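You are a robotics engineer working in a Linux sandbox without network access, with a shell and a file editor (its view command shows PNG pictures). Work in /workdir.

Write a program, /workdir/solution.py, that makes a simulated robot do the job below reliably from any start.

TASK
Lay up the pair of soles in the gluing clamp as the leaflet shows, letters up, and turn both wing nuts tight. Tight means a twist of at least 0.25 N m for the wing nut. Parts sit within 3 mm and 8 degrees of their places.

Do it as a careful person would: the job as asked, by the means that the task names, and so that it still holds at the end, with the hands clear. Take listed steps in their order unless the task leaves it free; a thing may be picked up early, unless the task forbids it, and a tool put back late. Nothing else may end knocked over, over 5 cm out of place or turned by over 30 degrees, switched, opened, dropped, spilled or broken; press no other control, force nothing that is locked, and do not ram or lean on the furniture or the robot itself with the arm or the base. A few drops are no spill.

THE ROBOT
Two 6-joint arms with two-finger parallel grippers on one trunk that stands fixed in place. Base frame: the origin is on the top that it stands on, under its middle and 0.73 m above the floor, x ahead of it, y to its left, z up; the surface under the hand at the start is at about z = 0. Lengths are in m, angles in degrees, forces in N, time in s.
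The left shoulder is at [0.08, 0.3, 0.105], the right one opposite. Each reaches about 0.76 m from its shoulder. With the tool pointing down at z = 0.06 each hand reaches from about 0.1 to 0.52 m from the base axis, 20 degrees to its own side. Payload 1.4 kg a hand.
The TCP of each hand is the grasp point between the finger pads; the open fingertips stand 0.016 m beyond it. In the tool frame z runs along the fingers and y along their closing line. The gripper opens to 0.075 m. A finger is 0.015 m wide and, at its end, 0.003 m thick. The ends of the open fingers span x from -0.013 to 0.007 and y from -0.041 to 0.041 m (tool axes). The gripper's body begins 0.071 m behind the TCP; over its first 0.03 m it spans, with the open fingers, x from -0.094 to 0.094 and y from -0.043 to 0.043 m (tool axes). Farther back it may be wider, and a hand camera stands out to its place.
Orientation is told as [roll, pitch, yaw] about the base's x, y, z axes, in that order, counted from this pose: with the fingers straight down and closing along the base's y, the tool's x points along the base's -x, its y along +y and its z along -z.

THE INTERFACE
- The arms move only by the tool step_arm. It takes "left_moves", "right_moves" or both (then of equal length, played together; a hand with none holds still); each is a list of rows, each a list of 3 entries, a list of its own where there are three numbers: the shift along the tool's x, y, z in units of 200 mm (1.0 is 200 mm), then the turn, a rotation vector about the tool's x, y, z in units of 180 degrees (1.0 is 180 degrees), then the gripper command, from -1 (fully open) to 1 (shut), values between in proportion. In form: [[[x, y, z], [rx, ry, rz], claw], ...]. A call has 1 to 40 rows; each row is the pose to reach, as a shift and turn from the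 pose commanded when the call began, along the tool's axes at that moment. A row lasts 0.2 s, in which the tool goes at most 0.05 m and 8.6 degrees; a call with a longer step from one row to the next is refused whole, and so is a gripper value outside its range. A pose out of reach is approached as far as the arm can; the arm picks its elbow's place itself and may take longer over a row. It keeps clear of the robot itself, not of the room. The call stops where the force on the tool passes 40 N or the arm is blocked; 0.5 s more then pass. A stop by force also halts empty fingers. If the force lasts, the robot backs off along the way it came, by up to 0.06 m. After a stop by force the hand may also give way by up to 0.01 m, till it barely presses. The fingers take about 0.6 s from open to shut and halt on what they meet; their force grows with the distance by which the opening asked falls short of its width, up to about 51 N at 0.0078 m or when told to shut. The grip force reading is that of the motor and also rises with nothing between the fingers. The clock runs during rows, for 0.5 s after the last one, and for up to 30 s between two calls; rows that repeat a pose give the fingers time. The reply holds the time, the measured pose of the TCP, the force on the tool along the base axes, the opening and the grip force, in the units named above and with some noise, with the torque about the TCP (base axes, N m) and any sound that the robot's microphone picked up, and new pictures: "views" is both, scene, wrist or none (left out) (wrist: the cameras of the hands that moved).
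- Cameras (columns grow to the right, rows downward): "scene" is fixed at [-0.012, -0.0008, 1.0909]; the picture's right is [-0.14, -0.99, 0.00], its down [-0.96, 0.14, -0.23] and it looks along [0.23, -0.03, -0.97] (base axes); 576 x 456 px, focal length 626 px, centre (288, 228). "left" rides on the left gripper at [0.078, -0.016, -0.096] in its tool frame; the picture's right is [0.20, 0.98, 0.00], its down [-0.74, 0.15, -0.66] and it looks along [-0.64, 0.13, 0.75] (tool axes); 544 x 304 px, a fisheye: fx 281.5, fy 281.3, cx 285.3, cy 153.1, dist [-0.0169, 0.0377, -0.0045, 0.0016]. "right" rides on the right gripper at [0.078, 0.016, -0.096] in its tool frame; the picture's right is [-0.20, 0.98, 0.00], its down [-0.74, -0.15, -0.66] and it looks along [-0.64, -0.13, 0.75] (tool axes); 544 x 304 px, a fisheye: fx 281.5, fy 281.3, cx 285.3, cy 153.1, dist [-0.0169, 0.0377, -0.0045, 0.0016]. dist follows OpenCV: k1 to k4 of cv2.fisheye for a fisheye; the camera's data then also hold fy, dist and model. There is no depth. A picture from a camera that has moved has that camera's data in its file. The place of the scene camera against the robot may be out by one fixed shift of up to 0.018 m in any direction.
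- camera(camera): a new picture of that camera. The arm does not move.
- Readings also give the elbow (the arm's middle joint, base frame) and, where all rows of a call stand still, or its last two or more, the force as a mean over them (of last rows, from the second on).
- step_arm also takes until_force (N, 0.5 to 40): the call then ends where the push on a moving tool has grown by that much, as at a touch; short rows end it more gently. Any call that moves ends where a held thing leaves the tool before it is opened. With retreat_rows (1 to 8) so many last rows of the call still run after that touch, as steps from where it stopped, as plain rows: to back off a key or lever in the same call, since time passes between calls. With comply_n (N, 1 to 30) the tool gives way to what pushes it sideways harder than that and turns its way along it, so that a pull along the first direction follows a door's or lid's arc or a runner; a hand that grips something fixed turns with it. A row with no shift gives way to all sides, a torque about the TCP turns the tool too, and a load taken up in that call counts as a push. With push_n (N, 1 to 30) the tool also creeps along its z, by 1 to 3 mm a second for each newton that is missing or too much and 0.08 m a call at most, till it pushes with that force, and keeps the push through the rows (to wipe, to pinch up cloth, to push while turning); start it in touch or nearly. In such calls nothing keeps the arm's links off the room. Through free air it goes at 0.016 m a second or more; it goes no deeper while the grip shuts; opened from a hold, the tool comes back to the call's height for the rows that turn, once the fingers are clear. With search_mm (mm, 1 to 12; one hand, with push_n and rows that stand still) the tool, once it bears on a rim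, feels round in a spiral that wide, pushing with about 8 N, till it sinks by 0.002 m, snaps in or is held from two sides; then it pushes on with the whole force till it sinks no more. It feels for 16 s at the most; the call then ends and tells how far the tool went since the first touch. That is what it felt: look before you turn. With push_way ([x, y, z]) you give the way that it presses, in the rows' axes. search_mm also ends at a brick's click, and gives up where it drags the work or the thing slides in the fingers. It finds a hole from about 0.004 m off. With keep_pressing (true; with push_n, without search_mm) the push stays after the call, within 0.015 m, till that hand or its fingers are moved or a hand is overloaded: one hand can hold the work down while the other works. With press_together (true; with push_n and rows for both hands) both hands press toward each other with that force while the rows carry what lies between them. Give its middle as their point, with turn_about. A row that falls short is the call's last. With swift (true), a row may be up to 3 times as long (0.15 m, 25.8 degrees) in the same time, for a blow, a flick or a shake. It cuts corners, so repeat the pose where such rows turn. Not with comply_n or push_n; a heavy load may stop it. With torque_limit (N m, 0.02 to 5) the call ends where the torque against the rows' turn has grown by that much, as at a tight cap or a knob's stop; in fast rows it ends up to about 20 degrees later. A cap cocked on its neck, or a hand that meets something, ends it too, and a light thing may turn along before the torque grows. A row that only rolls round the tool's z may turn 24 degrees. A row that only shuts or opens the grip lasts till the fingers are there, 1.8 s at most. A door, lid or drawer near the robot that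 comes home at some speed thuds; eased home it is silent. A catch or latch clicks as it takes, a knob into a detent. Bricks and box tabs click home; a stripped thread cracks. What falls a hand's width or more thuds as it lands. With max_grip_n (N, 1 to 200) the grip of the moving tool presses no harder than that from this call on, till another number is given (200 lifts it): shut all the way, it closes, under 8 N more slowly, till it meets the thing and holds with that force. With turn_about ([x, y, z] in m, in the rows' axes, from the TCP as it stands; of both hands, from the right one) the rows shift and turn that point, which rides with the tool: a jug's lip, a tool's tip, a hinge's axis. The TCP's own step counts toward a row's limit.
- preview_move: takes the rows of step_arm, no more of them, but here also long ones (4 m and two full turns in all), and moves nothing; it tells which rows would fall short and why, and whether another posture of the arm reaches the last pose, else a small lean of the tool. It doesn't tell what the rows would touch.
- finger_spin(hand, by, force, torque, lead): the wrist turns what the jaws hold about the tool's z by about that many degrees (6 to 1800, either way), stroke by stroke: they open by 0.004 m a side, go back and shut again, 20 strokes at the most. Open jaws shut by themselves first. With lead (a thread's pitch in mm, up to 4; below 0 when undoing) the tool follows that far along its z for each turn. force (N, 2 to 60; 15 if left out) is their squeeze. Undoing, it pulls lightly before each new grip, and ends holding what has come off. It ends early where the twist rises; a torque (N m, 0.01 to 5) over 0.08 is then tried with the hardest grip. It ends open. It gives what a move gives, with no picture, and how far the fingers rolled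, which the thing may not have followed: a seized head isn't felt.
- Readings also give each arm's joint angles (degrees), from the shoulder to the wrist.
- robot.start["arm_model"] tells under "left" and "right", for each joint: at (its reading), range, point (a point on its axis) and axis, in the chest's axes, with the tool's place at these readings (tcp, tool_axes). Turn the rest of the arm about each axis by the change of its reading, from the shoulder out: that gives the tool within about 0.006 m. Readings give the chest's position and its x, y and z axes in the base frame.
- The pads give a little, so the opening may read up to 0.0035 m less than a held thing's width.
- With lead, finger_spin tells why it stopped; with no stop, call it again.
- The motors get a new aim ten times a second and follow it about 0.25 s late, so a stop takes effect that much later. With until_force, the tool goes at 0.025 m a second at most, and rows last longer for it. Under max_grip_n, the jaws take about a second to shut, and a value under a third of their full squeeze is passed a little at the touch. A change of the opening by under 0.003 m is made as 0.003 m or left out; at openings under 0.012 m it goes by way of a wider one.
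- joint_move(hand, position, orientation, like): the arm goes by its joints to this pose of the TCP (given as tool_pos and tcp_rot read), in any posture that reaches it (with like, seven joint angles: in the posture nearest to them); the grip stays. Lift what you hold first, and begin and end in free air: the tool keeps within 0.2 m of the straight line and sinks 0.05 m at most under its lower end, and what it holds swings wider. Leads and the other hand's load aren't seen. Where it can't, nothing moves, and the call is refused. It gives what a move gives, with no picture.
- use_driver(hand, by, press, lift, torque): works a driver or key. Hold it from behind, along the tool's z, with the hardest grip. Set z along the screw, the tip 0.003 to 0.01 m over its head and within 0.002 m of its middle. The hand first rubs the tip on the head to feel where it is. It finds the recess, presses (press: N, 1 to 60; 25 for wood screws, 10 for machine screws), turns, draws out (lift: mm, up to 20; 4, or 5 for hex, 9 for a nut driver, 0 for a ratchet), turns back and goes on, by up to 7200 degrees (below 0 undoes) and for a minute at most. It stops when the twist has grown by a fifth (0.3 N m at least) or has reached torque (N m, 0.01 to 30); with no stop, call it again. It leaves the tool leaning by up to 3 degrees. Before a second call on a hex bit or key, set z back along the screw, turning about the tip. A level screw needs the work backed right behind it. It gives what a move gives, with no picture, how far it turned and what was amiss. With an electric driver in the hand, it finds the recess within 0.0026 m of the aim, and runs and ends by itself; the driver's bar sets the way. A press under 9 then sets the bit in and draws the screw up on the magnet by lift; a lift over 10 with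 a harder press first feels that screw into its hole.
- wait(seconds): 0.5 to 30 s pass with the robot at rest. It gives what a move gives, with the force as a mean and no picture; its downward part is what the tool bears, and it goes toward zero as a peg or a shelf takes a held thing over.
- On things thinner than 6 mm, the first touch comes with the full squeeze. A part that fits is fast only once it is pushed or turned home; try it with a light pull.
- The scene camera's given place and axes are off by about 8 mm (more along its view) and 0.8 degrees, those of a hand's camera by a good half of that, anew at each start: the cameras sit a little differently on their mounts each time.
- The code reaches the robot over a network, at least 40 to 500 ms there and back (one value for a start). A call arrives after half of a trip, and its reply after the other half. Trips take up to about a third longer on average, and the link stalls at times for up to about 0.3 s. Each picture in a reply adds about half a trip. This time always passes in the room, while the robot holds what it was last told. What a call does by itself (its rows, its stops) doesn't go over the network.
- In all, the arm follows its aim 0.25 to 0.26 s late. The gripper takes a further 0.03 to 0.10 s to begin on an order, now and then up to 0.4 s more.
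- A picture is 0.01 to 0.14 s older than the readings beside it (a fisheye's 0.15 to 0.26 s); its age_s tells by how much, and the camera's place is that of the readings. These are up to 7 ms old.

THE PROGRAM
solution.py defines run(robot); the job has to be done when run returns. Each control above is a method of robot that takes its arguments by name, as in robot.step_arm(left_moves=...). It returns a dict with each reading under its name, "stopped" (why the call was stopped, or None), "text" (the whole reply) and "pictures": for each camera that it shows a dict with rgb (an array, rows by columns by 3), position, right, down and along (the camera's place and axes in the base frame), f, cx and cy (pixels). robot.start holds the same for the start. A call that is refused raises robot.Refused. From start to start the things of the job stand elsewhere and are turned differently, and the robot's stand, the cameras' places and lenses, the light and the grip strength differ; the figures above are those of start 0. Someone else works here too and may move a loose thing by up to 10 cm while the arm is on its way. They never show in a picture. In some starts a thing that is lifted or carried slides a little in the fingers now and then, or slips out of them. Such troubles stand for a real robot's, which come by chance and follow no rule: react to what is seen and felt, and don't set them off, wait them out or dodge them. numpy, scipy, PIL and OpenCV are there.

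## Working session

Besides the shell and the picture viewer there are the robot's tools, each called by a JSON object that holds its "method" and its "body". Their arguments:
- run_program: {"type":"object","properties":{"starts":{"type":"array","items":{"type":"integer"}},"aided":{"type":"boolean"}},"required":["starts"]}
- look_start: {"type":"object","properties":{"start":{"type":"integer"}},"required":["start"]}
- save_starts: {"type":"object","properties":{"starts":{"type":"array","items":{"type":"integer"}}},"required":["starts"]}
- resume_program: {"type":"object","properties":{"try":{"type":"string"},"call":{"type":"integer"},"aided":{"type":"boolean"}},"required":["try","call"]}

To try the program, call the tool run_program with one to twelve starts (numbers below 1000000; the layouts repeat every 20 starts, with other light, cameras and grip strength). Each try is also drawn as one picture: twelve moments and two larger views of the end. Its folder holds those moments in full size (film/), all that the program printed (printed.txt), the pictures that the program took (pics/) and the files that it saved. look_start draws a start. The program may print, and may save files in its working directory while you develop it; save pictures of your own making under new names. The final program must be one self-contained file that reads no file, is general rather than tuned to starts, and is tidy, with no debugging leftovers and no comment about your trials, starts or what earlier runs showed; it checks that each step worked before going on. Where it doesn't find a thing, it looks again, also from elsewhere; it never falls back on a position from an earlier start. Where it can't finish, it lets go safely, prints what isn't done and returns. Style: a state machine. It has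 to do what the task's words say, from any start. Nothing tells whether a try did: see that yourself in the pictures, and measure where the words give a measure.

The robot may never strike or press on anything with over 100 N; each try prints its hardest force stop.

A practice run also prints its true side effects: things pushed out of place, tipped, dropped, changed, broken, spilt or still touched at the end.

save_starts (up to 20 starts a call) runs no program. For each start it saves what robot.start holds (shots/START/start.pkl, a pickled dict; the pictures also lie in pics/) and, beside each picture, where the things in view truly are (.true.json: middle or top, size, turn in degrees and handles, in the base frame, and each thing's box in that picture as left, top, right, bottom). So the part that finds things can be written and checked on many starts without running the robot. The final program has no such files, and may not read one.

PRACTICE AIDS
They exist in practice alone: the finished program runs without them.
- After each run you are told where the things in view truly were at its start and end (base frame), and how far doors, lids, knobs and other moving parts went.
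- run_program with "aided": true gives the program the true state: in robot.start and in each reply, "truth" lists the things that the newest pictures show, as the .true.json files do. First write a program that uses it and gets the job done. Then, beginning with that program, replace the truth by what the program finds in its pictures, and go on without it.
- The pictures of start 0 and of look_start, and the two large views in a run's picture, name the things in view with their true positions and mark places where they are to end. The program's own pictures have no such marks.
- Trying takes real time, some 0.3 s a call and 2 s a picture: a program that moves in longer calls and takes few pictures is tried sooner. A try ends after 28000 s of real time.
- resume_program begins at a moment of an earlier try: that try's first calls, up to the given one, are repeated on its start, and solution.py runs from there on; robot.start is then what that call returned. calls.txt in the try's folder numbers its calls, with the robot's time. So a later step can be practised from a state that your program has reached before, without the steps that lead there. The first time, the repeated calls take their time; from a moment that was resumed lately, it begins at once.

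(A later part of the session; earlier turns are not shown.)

{"method": "run_program", "body": {"starts": [320,322,323,324,325,326,327,328,329,330,335,339]}}

```text
start 320: the program ran to its end; ended at 1217 s after 615 calls; force stops 0; side effects: none; picture: runs/034_start320/film.png
truly, at the start (base frame, m): steel clamp bed middle [0.188, -0.064, 0.049], turned -84.0 degrees; black left outsole middle [0.241, 0.108, 0.021], turned -3.0 degrees; white left midsole middle [0.241, -0.242, 0.022], turned 2.0 degrees; pink left footbed middle [0.241, 0.206, 0.021], turned -2.0 degrees; left wooden pressure pad middle [0.421, 0.248, 0.019], turned -84.0 degrees; black right outsole middle [0.241, -0.435, 0.021], turned 3.0 degrees; white right midsole middle [0.241, 0.307, 0.022], turned -2.0 degrees; pink right footbed middle [0.241, -0.337, 0.021], turned 2.0 degrees; right wooden pressure pad middle [0.43, -0.373, 0.019], turned -26.0 degrees; red clamp bar middle [0.43, 0.039, 0.015], turned -90.0 degrees; white nylon washer middle [0.381, 0.0, 0.014], turned -99.0 degrees; red clamp bar middle [0.43, -0.171, 0.015], turned -90.0 degrees; white nylon washer middle [0.378, -0.055, 0.014], turned -81.0 degrees; wing nut middle [0.357, 0.109, 0.019], turned -176.0 degrees; wing nut middle [0.371, -0.229, 0.019], turned 96.0 degrees; clamp leaflet middle [0.56, -0.08, 0.133], turned -90.0 degrees
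truly, at the end (base frame, m): steel clamp bed middle [0.188, -0.064, 0.049], turned -84.0 degrees; black left outsole middle [0.181, -0.013, 0.022], turned 7.0 degrees; white left midsole middle [0.183, -0.012, 0.031], turned 5.0 degrees; pink left footbed middle [0.183, -0.014, 0.039], turned 6.0 degrees; left wooden pressure pad middle [0.182, -0.013, 0.052], turned 6.0 degrees; black right outsole middle [0.192, -0.115, 0.022], turned 6.0 degrees; white right midsole middle [0.193, -0.115, 0.03], turned 7.0 degrees; pink right footbed middle [0.192, -0.115, 0.039], turned 6.0 degrees; right wooden pressure pad middle [0.193, -0.114, 0.052], turned 7.0 degrees; red clamp bar middle [0.229, -0.06, 0.062], turned -84.0 degrees; white nylon washer middle [0.147, -0.069, 0.071], turned -128.0 degrees; red clamp bar middle [0.146, -0.068, 0.062], turned -84.0 degrees; white nylon washer middle [0.229, -0.06, 0.071], turned -103.0 degrees; wing nut middle [0.23, -0.06, 0.087], turned 135.0 degrees; wing nut middle [0.146, -0.069, 0.087], turned 142.0 degrees; teal work board middle [0.293, -0.066, 0.009], turned -90.0 degrees
[615] The soles are laid up and both wing nuts are tight

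start 322: the program ran to its end; ended at 1387 s after 652 calls; force stops 0; side effects: none; picture: runs/034_start322/film.png
truly, at the start (base frame, m): steel clamp bed middle [0.293, -0.116, 0.049], turned -90.0 degrees; black left outsole middle [0.291, 0.058, 0.021], turned -3.0 degrees; white left midsole middle [0.291, -0.292, 0.022], turned 2.0 degrees; pink left footbed middle [0.291, 0.156, 0.021], turned -2.0 degrees; left wooden pressure pad middle [0.452, 0.212, 0.019], turned 90.0 degrees; black right outsole middle [0.291, -0.485, 0.021], turned 3.0 degrees; white right midsole middle [0.291, 0.257, 0.022], turned -2.0 degrees; pink right footbed middle [0.291, -0.387, 0.021], turned 2.0 degrees; right wooden pressure pad middle [0.479, -0.507, 0.019], turned 161.0 degrees; red clamp bar middle [0.48, -0.011, 0.015], turned -90.0 degrees; white nylon washer middle [0.431, -0.081, 0.014], turned -90.0 degrees; red clamp bar middle [0.48, -0.221, 0.015], turned -90.0 degrees; white nylon washer middle [0.431, -0.151, 0.014], turned -90.0 degrees; wing nut middle [0.41, 0.069, 0.019], turned 78.0 degrees; wing nut middle [0.431, -0.236, 0.022], turned -90.0 degrees; teal work board middle [0.343, -0.116, 0.009], turned -90.0 degrees
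truly, at the end (base frame, m): steel clamp bed middle [0.293, -0.117, 0.049], turned -90.0 degrees; black left outsole middle [0.293, -0.065, 0.022], turned 1.0 degrees; white left midsole middle [0.293, -0.065, 0.031], turned 0.0 degrees; pink left footbed middle [0.294, -0.066, 0.04], turned 0.0 degrees; left wooden pressure pad middle [0.293, -0.065, 0.052], turned 0.0 degrees; black right outsole middle [0.291, -0.168, 0.022], turned 0.0 degrees; white right midsole middle [0.293, -0.168, 0.031], turned 0.0 degrees; pink right footbed middle [0.291, -0.169, 0.039], turned 0.0 degrees; right wooden pressure pad middle [0.293, -0.169, 0.052], turned 1.0 degrees; red clamp bar middle [0.335, -0.117, 0.062], turned -90.0 degrees; white nylon washer middle [0.251, -0.116, 0.071], turned -98.0 degrees; red clamp bar middle [0.251, -0.117, 0.062], turned -90.0 degrees; white nylon washer middle [0.335, -0.116, 0.071], turned -109.0 degrees; wing nut middle [0.251, -0.117, 0.087], turned -5.0 degrees; wing nut middle [0.335, -0.117, 0.087], turned -56.0 degrees; teal work board middle [0.343, -0.116, 0.009], turned -90.0 degrees
[226] The left pad slipped out of the fingers
[652] The soles are laid up and both wing nuts are tight

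start 323: the program ran to its end; ended at 1400 s after 664 calls; force stops 0; side effects: none; picture: runs/034_start323/film.png
truly, at the start (base frame, m): steel clamp bed middle [0.243, -0.066, 0.049], turned -90.0 degrees; black left outsole middle [0.241, 0.108, 0.021], turned -3.0 degrees; white left midsole middle [0.241, -0.242, 0.022], turned 2.0 degrees; pink left footbed middle [0.241, 0.206, 0.021], turned -2.0 degrees; left wooden pressure pad middle [0.416, 0.287, 0.019], turned 143.0 degrees; black right outsole middle [0.241, -0.435, 0.021], turned 3.0 degrees; white right midsole middle [0.241, 0.307, 0.022], turned -2.0 degrees; pink right footbed middle [0.241, -0.337, 0.021], turned 2.0 degrees; right wooden pressure pad middle [0.414, -0.393, 0.019], turned -45.0 degrees; red clamp bar middle [0.43, 0.039, 0.015], turned -90.0 degrees; white nylon washer middle [0.381, -0.031, 0.014], turned -90.0 degrees; red clamp bar middle [0.43, -0.171, 0.015], turned -90.0 degrees; white nylon washer middle [0.381, -0.101, 0.014], turned -90.0 degrees; wing nut middle [0.352, 0.145, 0.019], turned 70.0 degrees; wing nut middle [0.365, -0.156, 0.019], turned 113.0 degrees; clamp leaflet middle [0.56, -0.08, 0.133], turned -90.0 degrees
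truly, at the end (base frame, m): steel clamp bed middle [0.243, -0.067, 0.049], turned -90.0 degrees; black left outsole middle [0.243, -0.016, 0.022], turned 0.0 degrees; white left midsole middle [0.243, -0.015, 0.03], turned 0.0 degrees; pink left footbed middle [0.243, -0.016, 0.039], turned 0.0 degrees; left wooden pressure pad middle [0.243, -0.015, 0.052], turned 0.0 degrees; black right outsole middle [0.242, -0.119, 0.022], turned -1.0 degrees; white right midsole middle [0.242, -0.118, 0.03], turned 0.0 degrees; pink right footbed middle [0.244, -0.118, 0.039], turned -1.0 degrees; right wooden pressure pad middle [0.243, -0.119, 0.052], turned 1.0 degrees; red clamp bar middle [0.201, -0.067, 0.062], turned -90.0 degrees; white nylon washer middle [0.2, -0.066, 0.071], turned 48.0 degrees; red clamp bar middle [0.285, -0.067, 0.062], turned 90.0 degrees; white nylon washer middle [0.284, -0.067, 0.071], turned -68.0 degrees; wing nut middle [0.201, -0.067, 0.087], turned 21.0 degrees; wing nut middle [0.285, -0.067, 0.087], turned 121.0 degrees; teal work board middle [0.293, -0.066, 0.009], turned -90.0 degrees
[159] The right midsole did not go down into its place
[664] The soles are laid up and both wing nuts are tight

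start 324: the program ran to its end; ended at 1362 s after 792 calls; force stops 0; side effects: none; picture: runs/034_start324/film.png
truly, at the start (base frame, m): steel clamp bed middle [0.293, -0.116, 0.049], turned -90.0 degrees; black left outsole middle [0.291, 0.058, 0.021], turned -3.0 degrees; white left midsole middle [0.291, -0.292, 0.022], turned 2.0 degrees; pink left footbed middle [0.291, 0.156, 0.021], turned -2.0 degrees; left wooden pressure pad middle [0.452, 0.212, 0.019], turned 90.0 degrees; black right outsole middle [0.291, -0.485, 0.021], turned 3.0 degrees; white right midsole middle [0.291, 0.257, 0.022], turned -2.0 degrees; pink right footbed middle [0.291, -0.387, 0.021], turned 2.0 degrees; right wooden pressure pad middle [0.48, -0.447, 0.019], turned 136.0 degrees; red clamp bar middle [0.48, -0.011, 0.015], turned -90.0 degrees; white nylon washer middle [0.416, -0.294, 0.014], turned -126.0 degrees; red clamp bar middle [0.48, -0.221, 0.015], turned -90.0 degrees; white nylon washer middle [0.419, -0.1, 0.014], turned 26.0 degrees; wing nut middle [0.431, 0.004, 0.022], turned -90.0 degrees; wing nut middle [0.431, -0.236, 0.022], turned -90.0 degrees; teal work board middle [0.343, -0.116, 0.009], turned -90.0 degrees
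truly, at the end (base frame, m): steel clamp bed middle [0.293, -0.117, 0.049], turned -90.0 degrees; black left outsole middle [0.292, -0.065, 0.022], turned 0.0 degrees; white left midsole middle [0.293, -0.067, 0.03], turned -1.0 degrees; pink left footbed middle [0.293, -0.066, 0.039], turned 0.0 degrees; left wooden pressure pad middle [0.293, -0.065, 0.052], turned 0.0 degrees; black right outsole middle [0.292, -0.169, 0.022], turned -1.0 degrees; white right midsole middle [0.292, -0.169, 0.03], turned -1.0 degrees; pink right footbed middle [0.293, -0.169, 0.039], turned -1.0 degrees; right wooden pressure pad middle [0.294, -0.17, 0.052], turned 1.0 degrees; red clamp bar middle [0.252, -0.117, 0.062], turned -89.0 degrees; white nylon washer middle [0.25, -0.117, 0.071], turned -128.0 degrees; red clamp bar middle [0.335, -0.117, 0.062], turned 90.0 degrees; white nylon washer middle [0.334, -0.118, 0.071], turned -171.0 degrees; wing nut middle [0.251, -0.117, 0.087], turned -15.0 degrees; wing nut middle [0.335, -0.118, 0.087], turned 126.0 degrees; teal work board middle [0.343, -0.116, 0.009], turned -90.0 degrees
[614] The nut did not go down into its place
[661] The nut did not go down into its place
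[792] The soles are laid up and both wing nuts are tight

start 325: the program ran to its end; ended at 1540 s after 689 calls; force stops 0; side effects: none; picture: runs/034_start325/film.png
truly, at the start (base frame, m): steel clamp bed middle [0.293, -0.116, 0.049], turned -90.0 degrees; black left outsole middle [0.291, 0.058, 0.021], turned -3.0 degrees; white left midsole middle [0.291, -0.292, 0.022], turned 2.0 degrees; pink left footbed middle [0.291, 0.156, 0.021], turned -2.0 degrees; left wooden pressure pad middle [0.475, 0.233, 0.019], turned 27.0 degrees; black right outsole middle [0.291, -0.485, 0.021], turned 3.0 degrees; white right midsole middle [0.291, 0.257, 0.022], turned -2.0 degrees; pink right footbed middle [0.291, -0.387, 0.021], turned 2.0 degrees; right wooden pressure pad middle [0.487, -0.453, 0.019], turned -167.0 degrees; red clamp bar middle [0.48, -0.011, 0.015], turned -90.0 degrees; white nylon washer middle [0.415, -0.327, 0.014], turned -47.0 degrees; red clamp bar middle [0.48, -0.221, 0.015], turned -90.0 degrees; white nylon washer middle [0.419, 0.099, 0.014], turned -97.0 degrees; wing nut middle [0.431, 0.004, 0.022], turned -90.0 degrees; wing nut middle [0.412, -0.276, 0.019], turned 147.0 degrees; teal work board middle [0.343, -0.116, 0.009], turned -90.0 degrees
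truly, at the end (base frame, m): steel clamp bed middle [0.293, -0.116, 0.049], turned -90.0 degrees; black left outsole middle [0.293, -0.065, 0.022], turned 0.0 degrees; white left midsole middle [0.292, -0.064, 0.031], turned 0.0 degrees; pink left footbed middle [0.293, -0.066, 0.04], turned 0.0 degrees; left wooden pressure pad middle [0.294, -0.065, 0.052], turned 0.0 degrees; black right outsole middle [0.292, -0.168, 0.022], turned 0.0 degrees; white right midsole middle [0.291, -0.167, 0.031], turned 1.0 degrees; pink right footbed middle [0.291, -0.167, 0.039], turned 1.0 degrees; right wooden pressure pad middle [0.292, -0.167, 0.052], turned 0.0 degrees; red clamp bar middle [0.251, -0.116, 0.062], turned -91.0 degrees; white nylon washer middle [0.335, -0.116, 0.071], turned 112.0 degrees; red clamp bar middle [0.334, -0.117, 0.062], turned -91.0 degrees; white nylon washer middle [0.25, -0.116, 0.071], turned -8.0 degrees; wing nut middle [0.335, -0.117, 0.087], turned -18.0 degrees; wing nut middle [0.251, -0.116, 0.087], turned 157.0 degrees; teal work board middle [0.343, -0.116, 0.009], turned -90.0 degrees
[266] The right pad slipped out of the fingers
[469] The nut slipped out of the fingers
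[689] The soles are laid up and both wing nuts are tight

start 326: the program ran to its end; ended at 1324 s after 622 calls; force stops 0; side effects: none; picture: runs/034_start326/film.png
truly, at the start (base frame, m): steel clamp bed middle [0.243, -0.066, 0.049], turned -90.0 degrees; black left outsole middle [0.241, 0.108, 0.021], turned -3.0 degrees; white left midsole middle [0.241, -0.242, 0.022], turned 2.0 degrees; pink left footbed middle [0.241, 0.206, 0.021], turned -2.0 degrees; left wooden pressure pad middle [0.415, 0.291, 0.019], turned -110.0 degrees; black right outsole middle [0.241, -0.435, 0.021], turned 3.0 degrees; white right midsole middle [0.241, 0.307, 0.022], turned -2.0 degrees; pink right footbed middle [0.241, -0.337, 0.021], turned 2.0 degrees; right wooden pressure pad middle [0.389, -0.426, 0.019], turned -90.0 degrees; red clamp bar middle [0.43, 0.039, 0.015], turned -90.0 degrees; white nylon washer middle [0.374, 0.124, 0.014], turned -145.0 degrees; red clamp bar middle [0.43, -0.171, 0.015], turned -90.0 degrees; white nylon washer middle [0.366, -0.282, 0.014], turned 88.0 degrees; wing nut middle [0.381, 0.054, 0.022], turned -90.0 degrees; wing nut middle [0.374, -0.231, 0.019], turned 88.0 degrees; clamp leaflet middle [0.56, -0.08, 0.133], turned -90.0 degrees
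truly, at the end (base frame, m): steel clamp bed middle [0.243, -0.066, 0.049], turned -90.0 degrees; black left outsole middle [0.243, -0.015, 0.022], turned 1.0 degrees; white left midsole middle [0.243, -0.014, 0.031], turned 0.0 degrees; pink left footbed middle [0.244, -0.015, 0.04], turned 0.0 degrees; left wooden pressure pad middle [0.245, -0.014, 0.052], turned -1.0 degrees; black right outsole middle [0.241, -0.117, 0.022], turned 0.0 degrees; white right midsole middle [0.242, -0.118, 0.031], turned 0.0 degrees; pink right footbed middle [0.243, -0.117, 0.039], turned -1.0 degrees; right wooden pressure pad middle [0.243, -0.118, 0.052], turned -1.0 degrees; red clamp bar middle [0.201, -0.065, 0.062], turned -91.0 degrees; white nylon washer middle [0.284, -0.066, 0.071], turned -160.0 degrees; red clamp bar middle [0.285, -0.067, 0.062], turned -91.0 degrees; white nylon washer middle [0.201, -0.066, 0.071], turned 61.0 degrees; wing nut middle [0.285, -0.067, 0.087], turned 124.0 degrees; wing nut middle [0.201, -0.066, 0.087], turned 172.0 degrees; teal work board middle [0.293, -0.066, 0.009], turned -90.0 degrees
[622] The soles are laid up and both wing nuts are tight

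start 327: the program ran to its end; ended at 1191 s after 612 calls; force stops 0; side effects: none; picture: runs/034_start327/film.png
truly, at the start (base frame, m): steel clamp bed middle [0.293, -0.116, 0.049], turned -90.0 degrees; black left outsole middle [0.291, 0.058, 0.021], turned -3.0 degrees; white left midsole middle [0.291, -0.292, 0.022], turned 2.0 degrees; pink left footbed middle [0.291, 0.156, 0.021], turned -2.0 degrees; left wooden pressure pad middle [0.469, 0.253, 0.019], turned 112.0 degrees; black right outsole middle [0.291, -0.485, 0.021], turned 3.0 degrees; white right midsole middle [0.291, 0.257, 0.022], turned -2.0 degrees; pink right footbed middle [0.291, -0.387, 0.021], turned 2.0 degrees; right wooden pressure pad middle [0.47, -0.487, 0.019], turned 105.0 degrees; red clamp bar middle [0.48, -0.011, 0.015], turned -90.0 degrees; white nylon washer middle [0.422, -0.038, 0.014], turned -74.0 degrees; red clamp bar middle [0.48, -0.221, 0.015], turned -90.0 degrees; white nylon washer middle [0.431, -0.151, 0.014], turned -90.0 degrees; wing nut middle [0.418, 0.053, 0.019], turned -74.0 degrees; wing nut middle [0.431, -0.236, 0.022], turned -90.0 degrees; teal work board middle [0.343, -0.116, 0.009], turned -90.0 degrees
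truly, at the end (base frame, m): steel clamp bed middle [0.292, -0.117, 0.049], turned -90.0 degrees; black left outsole middle [0.293, -0.065, 0.022], turned 1.0 degrees; white left midsole middle [0.292, -0.066, 0.031], turned -1.0 degrees; pink left footbed middle [0.294, -0.066, 0.04], turned 0.0 degrees; left wooden pressure pad middle [0.294, -0.064, 0.052], turned -1.0 degrees; black right outsole middle [0.291, -0.168, 0.022], turned 0.0 degrees; white right midsole middle [0.292, -0.167, 0.031], turned 0.0 degrees; pink right footbed middle [0.292, -0.168, 0.039], turned -1.0 degrees; right wooden pressure pad middle [0.293, -0.168, 0.052], turned -1.0 degrees; red clamp bar middle [0.251, -0.116, 0.062], turned -91.0 degrees; white nylon washer middle [0.25, -0.117, 0.071], turned -81.0 degrees; red clamp bar middle [0.335, -0.117, 0.062], turned -91.0 degrees; white nylon washer middle [0.334, -0.117, 0.071], turned 115.0 degrees; wing nut middle [0.25, -0.117, 0.087], turned -24.0 degrees; wing nut middle [0.334, -0.117, 0.087], turned 123.0 degrees; teal work board middle [0.343, -0.116, 0.009], turned -90.0 degrees
[612] The soles are laid up and both wing nuts are tight

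start 328: the program ran to its end; ended at 1258 s after 616 calls; force stops 0; side effects: none; picture: runs/034_start328/film.png
truly, at the start (base frame, m): steel clamp bed middle [0.293, -0.116, 0.049], turned -90.0 degrees; black left outsole middle [0.291, 0.058, 0.021], turned -3.0 degrees; white left midsole middle [0.291, -0.292, 0.022], turned 2.0 degrees; pink left footbed middle [0.291, 0.156, 0.021], turned -2.0 degrees; left wooden pressure pad middle [0.452, 0.212, 0.019], turned 90.0 degrees; black right outsole middle [0.291, -0.485, 0.021], turned 3.0 degrees; white right midsole middle [0.291, 0.257, 0.022], turned -2.0 degrees; pink right footbed middle [0.291, -0.387, 0.021], turned 2.0 degrees; right wooden pressure pad middle [0.455, -0.466, 0.019], turned -101.0 degrees; red clamp bar middle [0.48, -0.011, 0.015], turned -90.0 degrees; white nylon washer middle [0.417, -0.049, 0.014], turned 40.0 degrees; red clamp bar middle [0.48, -0.221, 0.015], turned -90.0 degrees; white nylon washer middle [0.409, -0.115, 0.014], turned 83.0 degrees; wing nut middle [0.431, 0.004, 0.022], turned -90.0 degrees; wing nut middle [0.421, -0.281, 0.019], turned -50.0 degrees; teal work board middle [0.343, -0.116, 0.009], turned -90.0 degrees
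truly, at the end (base frame, m): steel clamp bed middle [0.293, -0.117, 0.049], turned -90.0 degrees; black left outsole middle [0.292, -0.065, 0.022], turned 1.0 degrees; white left midsole middle [0.293, -0.066, 0.031], turned 0.0 degrees; pink left footbed middle [0.293, -0.065, 0.04], turned 1.0 degrees; left wooden pressure pad middle [0.294, -0.065, 0.052], turned 0.0 degrees; black right outsole middle [0.291, -0.168, 0.022], turned 0.0 degrees; white right midsole middle [0.292, -0.167, 0.031], turned 0.0 degrees; pink right footbed middle [0.292, -0.168, 0.039], turned 0.0 degrees; right wooden pressure pad middle [0.294, -0.169, 0.052], turned 0.0 degrees; red clamp bar middle [0.252, -0.116, 0.062], turned -90.0 degrees; white nylon washer middle [0.25, -0.117, 0.071], turned -8.0 degrees; red clamp bar middle [0.335, -0.117, 0.062], turned -90.0 degrees; white nylon washer middle [0.335, -0.118, 0.071], turned -139.0 degrees; wing nut middle [0.335, -0.117, 0.087], turned 124.0 degrees; wing nut middle [0.251, -0.117, 0.087], turned 148.0 degrees; teal work board middle [0.343, -0.116, 0.009], turned -90.0 degrees
[616] The soles are laid up and both wing nuts are tight

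start 329: the program ran to its end; ended at 1187 s after 602 calls; force stops 0; side effects: none; picture: runs/034_start329/film.png
truly, at the start (base frame, m): steel clamp bed middle [0.254, -0.082, 0.049], turned 2.0 degrees; black left outsole middle [0.291, 0.058, 0.021], turned -3.0 degrees; white left midsole middle [0.291, -0.292, 0.022], turned 2.0 degrees; pink left footbed middle [0.291, 0.156, 0.021], turned -2.0 degrees; left wooden pressure pad middle [0.476, 0.233, 0.019], turned 164.0 degrees; black right outsole middle [0.291, -0.485, 0.021], turned 3.0 degrees; white right midsole middle [0.291, 0.257, 0.022], turned -2.0 degrees; pink right footbed middle [0.291, -0.387, 0.021], turned 2.0 degrees; right wooden pressure pad middle [0.492, -0.479, 0.019], turned 179.0 degrees; red clamp bar middle [0.48, -0.011, 0.015], turned -90.0 degrees; white nylon washer middle [0.431, -0.081, 0.014], turned -90.0 degrees; red clamp bar middle [0.48, -0.221, 0.015], turned -90.0 degrees; white nylon washer middle [0.431, -0.151, 0.014], turned -90.0 degrees; wing nut middle [0.431, 0.004, 0.022], turned -90.0 degrees; wing nut middle [0.431, -0.236, 0.022], turned -90.0 degrees; teal work board middle [0.343, -0.116, 0.009], turned -90.0 degrees
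truly, at the end (base frame, m): steel clamp bed middle [0.254, -0.082, 0.049], turned 2.0 degrees; black left outsole middle [0.201, -0.084, 0.022], turned 92.0 degrees; white left midsole middle [0.202, -0.084, 0.031], turned 92.0 degrees; left wooden pressure pad middle [0.201, -0.083, 0.052], turned 92.0 degrees; black right outsole middle [0.305, -0.081, 0.022], turned 91.0 degrees; white right midsole middle [0.304, -0.081, 0.031], turned 92.0 degrees; pink right footbed middle [0.305, -0.08, 0.039], turned 92.0 degrees; right wooden pressure pad middle [0.306, -0.079, 0.052], turned 93.0 degrees; red clamp bar middle [0.252, -0.039, 0.062], turned 2.0 degrees; white nylon washer middle [0.252, -0.039, 0.071], turned -66.0 degrees; red clamp bar middle [0.255, -0.123, 0.062], turned 2.0 degrees; white nylon washer middle [0.255, -0.124, 0.071], turned -55.0 degrees; wing nut middle [0.252, -0.04, 0.087], turned -123.0 degrees; wing nut middle [0.255, -0.124, 0.087], turned -28.0 degrees; teal work board middle [0.343, -0.116, 0.009], turned -90.0 degrees
[264] The right pad slipped out of the fingers
[602] The soles are laid up and both wing nuts are tight

start 330: the program ran to its end; ended at 1284 s after 641 calls; force stops 0; side effects: none; picture: runs/034_start330/film.png
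truly, at the start (base frame, m): steel clamp bed middle [0.293, -0.116, 0.049], turned -90.0 degrees; black left outsole middle [0.291, 0.058, 0.021], turned -3.0 degrees; white left midsole middle [0.291, -0.292, 0.022], turned 2.0 degrees; pink left footbed middle [0.291, 0.156, 0.021], turned -2.0 degrees; left wooden pressure pad middle [0.475, 0.246, 0.019], turned 33.0 degrees; black right outsole middle [0.291, -0.485, 0.021], turned 3.0 degrees; white right midsole middle [0.291, 0.257, 0.022], turned -2.0 degrees; pink right footbed middle [0.291, -0.387, 0.021], turned 2.0 degrees; right wooden pressure pad middle [0.452, -0.444, 0.019], turned -90.0 degrees; red clamp bar middle [0.48, -0.011, 0.015], turned -90.0 degrees; white nylon washer middle [0.431, -0.081, 0.014], turned -90.0 degrees; red clamp bar middle [0.48, -0.221, 0.015], turned -90.0 degrees; white nylon washer middle [0.431, -0.151, 0.014], turned -90.0 degrees; wing nut middle [0.399, 0.067, 0.019], turned -107.0 degrees; wing nut middle [0.413, -0.261, 0.019], turned -166.0 degrees; teal work board middle [0.343, -0.116, 0.009], turned -90.0 degrees
truly, at the end (base frame, m): steel clamp bed middle [0.293, -0.117, 0.049], turned -90.0 degrees; black left outsole middle [0.292, -0.067, 0.022], turned -2.0 degrees; white left midsole middle [0.292, -0.065, 0.03], turned 0.0 degrees; pink left footbed middle [0.292, -0.065, 0.039], turned 0.0 degrees; left wooden pressure pad middle [0.293, -0.065, 0.052], turned 0.0 degrees; black right outsole middle [0.291, -0.169, 0.022], turned -1.0 degrees; white right midsole middle [0.292, -0.169, 0.03], turned -1.0 degrees; pink right footbed middle [0.292, -0.168, 0.039], turned -1.0 degrees; right wooden pressure pad middle [0.293, -0.169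, 0.052], turned 0.0 degrees; red clamp bar middle [0.251, -0.116, 0.062], turned -90.0 degrees; white nylon washer middle [0.251, -0.117, 0.071], turned -61.0 degrees; red clamp bar middle [0.334, -0.116, 0.062], turned 90.0 degrees; white nylon washer middle [0.334, -0.116, 0.071], turned -99.0 degrees; wing nut middle [0.251, -0.117, 0.087], turned 4.0 degrees; wing nut middle [0.335, -0.117, 0.087], turned 120.0 degrees; teal work board middle [0.343, -0.116, 0.009], turned -90.0 degrees
[641] The soles are laid up and both wing nuts are tight

start 335: the program ran to its end; ended at 1458 s after 685 calls; force stops 0; side effects: none; picture: runs/034_start335/film.png
truly, at the start (base frame, m): steel clamp bed middle [0.214, -0.108, 0.049], turned 178.0 degrees; black left outsole middle [0.291, 0.058, 0.021], turned -3.0 degrees; white left midsole middle [0.291, -0.292, 0.022], turned 2.0 degrees; pink left footbed middle [0.291, 0.156, 0.021], turned -2.0 degrees; left wooden pressure pad middle [0.477, 0.211, 0.019], turned 140.0 degrees; black right outsole middle [0.291, -0.485, 0.021], turned 3.0 degrees; white right midsole middle [0.291, 0.257, 0.022], turned -2.0 degrees; pink right footbed middle [0.291, -0.387, 0.021], turned 2.0 degrees; right wooden pressure pad middle [0.489, -0.465, 0.019], turned 157.0 degrees; red clamp bar middle [0.48, -0.011, 0.015], turned -90.0 degrees; white nylon washer middle [0.431, -0.081, 0.014], turned -90.0 degrees; red clamp bar middle [0.48, -0.221, 0.015], turned -90.0 degrees; white nylon washer middle [0.431, -0.151, 0.014], turned -90.0 degrees; wing nut middle [0.41, 0.044, 0.019], turned -173.0 degrees; wing nut middle [0.406, -0.305, 0.019], turned -45.0 degrees; teal work board middle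 [0.343, -0.116, 0.009], turned -90.0 degrees
truly, at the end (base frame, m): steel clamp bed middle [0.214, -0.109, 0.049], turned 178.0 degrees; black left outsole middle [0.267, -0.11, 0.022], turned -91.0 degrees; white left midsole middle [0.267, -0.11, 0.031], turned -92.0 degrees; pink left footbed middle [0.266, -0.111, 0.039], turned -92.0 degrees; left wooden pressure pad middle [0.265, -0.112, 0.052], turned -92.0 degrees; black right outsole middle [0.164, -0.106, 0.022], turned -91.0 degrees; white right midsole middle [0.163, -0.106, 0.03], turned -92.0 degrees; pink right footbed middle [0.164, -0.107, 0.039], turned -92.0 degrees; right wooden pressure pad middle [0.162, -0.107, 0.052], turned -92.0 degrees; red clamp bar middle [0.215, -0.067, 0.062], turned -2.0 degrees; white nylon washer middle [0.215, -0.066, 0.071], turned -49.0 degrees; red clamp bar middle [0.213, -0.151, 0.062], turned 178.0 degrees; white nylon washer middle [0.213, -0.152, 0.071], turned -54.0 degrees; wing nut middle [0.216, -0.067, 0.087], turned 1.0 degrees; wing nut middle [0.213, -0.151, 0.087], turned -37.0 degrees; teal work board middle [0.343, -0.116, 0.009], turned -90.0 degrees
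[685] The soles are laid up and both wing nuts are tight

start 339: the program ran to its end; ended at 1274 s after 623 calls; force stops 0; side effects: none; picture: runs/034_start339/film.png
truly, at the start (base frame, m): steel clamp bed middle [0.209, -0.102, 0.049], turned -96.0 degrees; black left outsole middle [0.291, 0.058, 0.021], turned -3.0 degrees; white left midsole middle [0.291, -0.292, 0.022], turned 2.0 degrees; pink left footbed middle [0.291, 0.156, 0.021], turned -2.0 degrees; left wooden pressure pad middle [0.469, 0.259, 0.019], turned 153.0 degrees; black right outsole middle [0.291, -0.485, 0.021], turned 3.0 degrees; white right midsole middle [0.291, 0.257, 0.022], turned -2.0 degrees; pink right footbed middle [0.291, -0.387, 0.021], turned 2.0 degrees; right wooden pressure pad middle [0.452, -0.444, 0.019], turned -90.0 degrees; red clamp bar middle [0.48, -0.011, 0.015], turned -90.0 degrees; white nylon washer middle [0.403, -0.097, 0.014], turned 31.0 degrees; red clamp bar middle [0.48, -0.221, 0.015], turned -90.0 degrees; white nylon washer middle [0.431, -0.151, 0.014], turned -90.0 degrees; wing nut middle [0.424, 0.064, 0.019], turned -50.0 degrees; wing nut middle [0.417, -0.202, 0.019], turned 76.0 degrees; teal work board middle [0.343, -0.116, 0.009], turned -90.0 degrees
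truly, at the end (base frame, m): steel clamp bed middle [0.21, -0.103, 0.049], turned -96.0 degrees; black left outsole middle [0.215, -0.051, 0.022], turned -5.0 degrees; white left midsole middle [0.215, -0.052, 0.031], turned -6.0 degrees; pink left footbed middle [0.216, -0.053, 0.04], turned -6.0 degrees; left wooden pressure pad middle [0.216, -0.051, 0.052], turned -7.0 degrees; black right outsole middle [0.203, -0.154, 0.022], turned -7.0 degrees; white right midsole middle [0.203, -0.152, 0.031], turned -5.0 degrees; pink right footbed middle [0.205, -0.154, 0.039], turned -6.0 degrees; right wooden pressure pad middle [0.205, -0.154, 0.052], turned -6.0 degrees; red clamp bar middle [0.252, -0.108, 0.062], turned -96.0 degrees; white nylon washer middle [0.252, -0.108, 0.071], turned 165.0 degrees; red clamp bar middle [0.169, -0.098, 0.062], turned -96.0 degrees; white nylon washer middle [0.169, -0.098, 0.071], turned -102.0 degrees; wing nut middle [0.168, -0.098, 0.087], turned -10.0 degrees; wing nut middle [0.251, -0.107, 0.087], turned -51.0 degrees; teal work board middle [0.343, -0.116, 0.009], turned -90.0 degrees
[623] The soles are laid up and both wing nuts are tight
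```

```bash
cd /workdir; ls; ls runs | tail -20; wc -l dev/sol.py; cat solution.py; diff dev/sol.py bak/solution_033.py && echo same
```

```text
bak
dev
pics
runs
shots
solution.py
src
start0
tmp
030_start209
030_start210
030_start211
030_start212
031_start205
032_start205
033_start301
033_start316
034_start320
034_start322
034_start323
034_start324
034_start325
034_start326
034_start327
034_start328
034_start329
034_start330
034_start335
034_start339
2048 dev/sol.py
import os; os.environ['OMP_NUM_THREADS']=os.environ['OPENBLAS_NUM_THREADS']='1'
import sys; sys.path.insert(0,'/workdir/dev')
from xp import *
def run(robot): main(robot)
same
```

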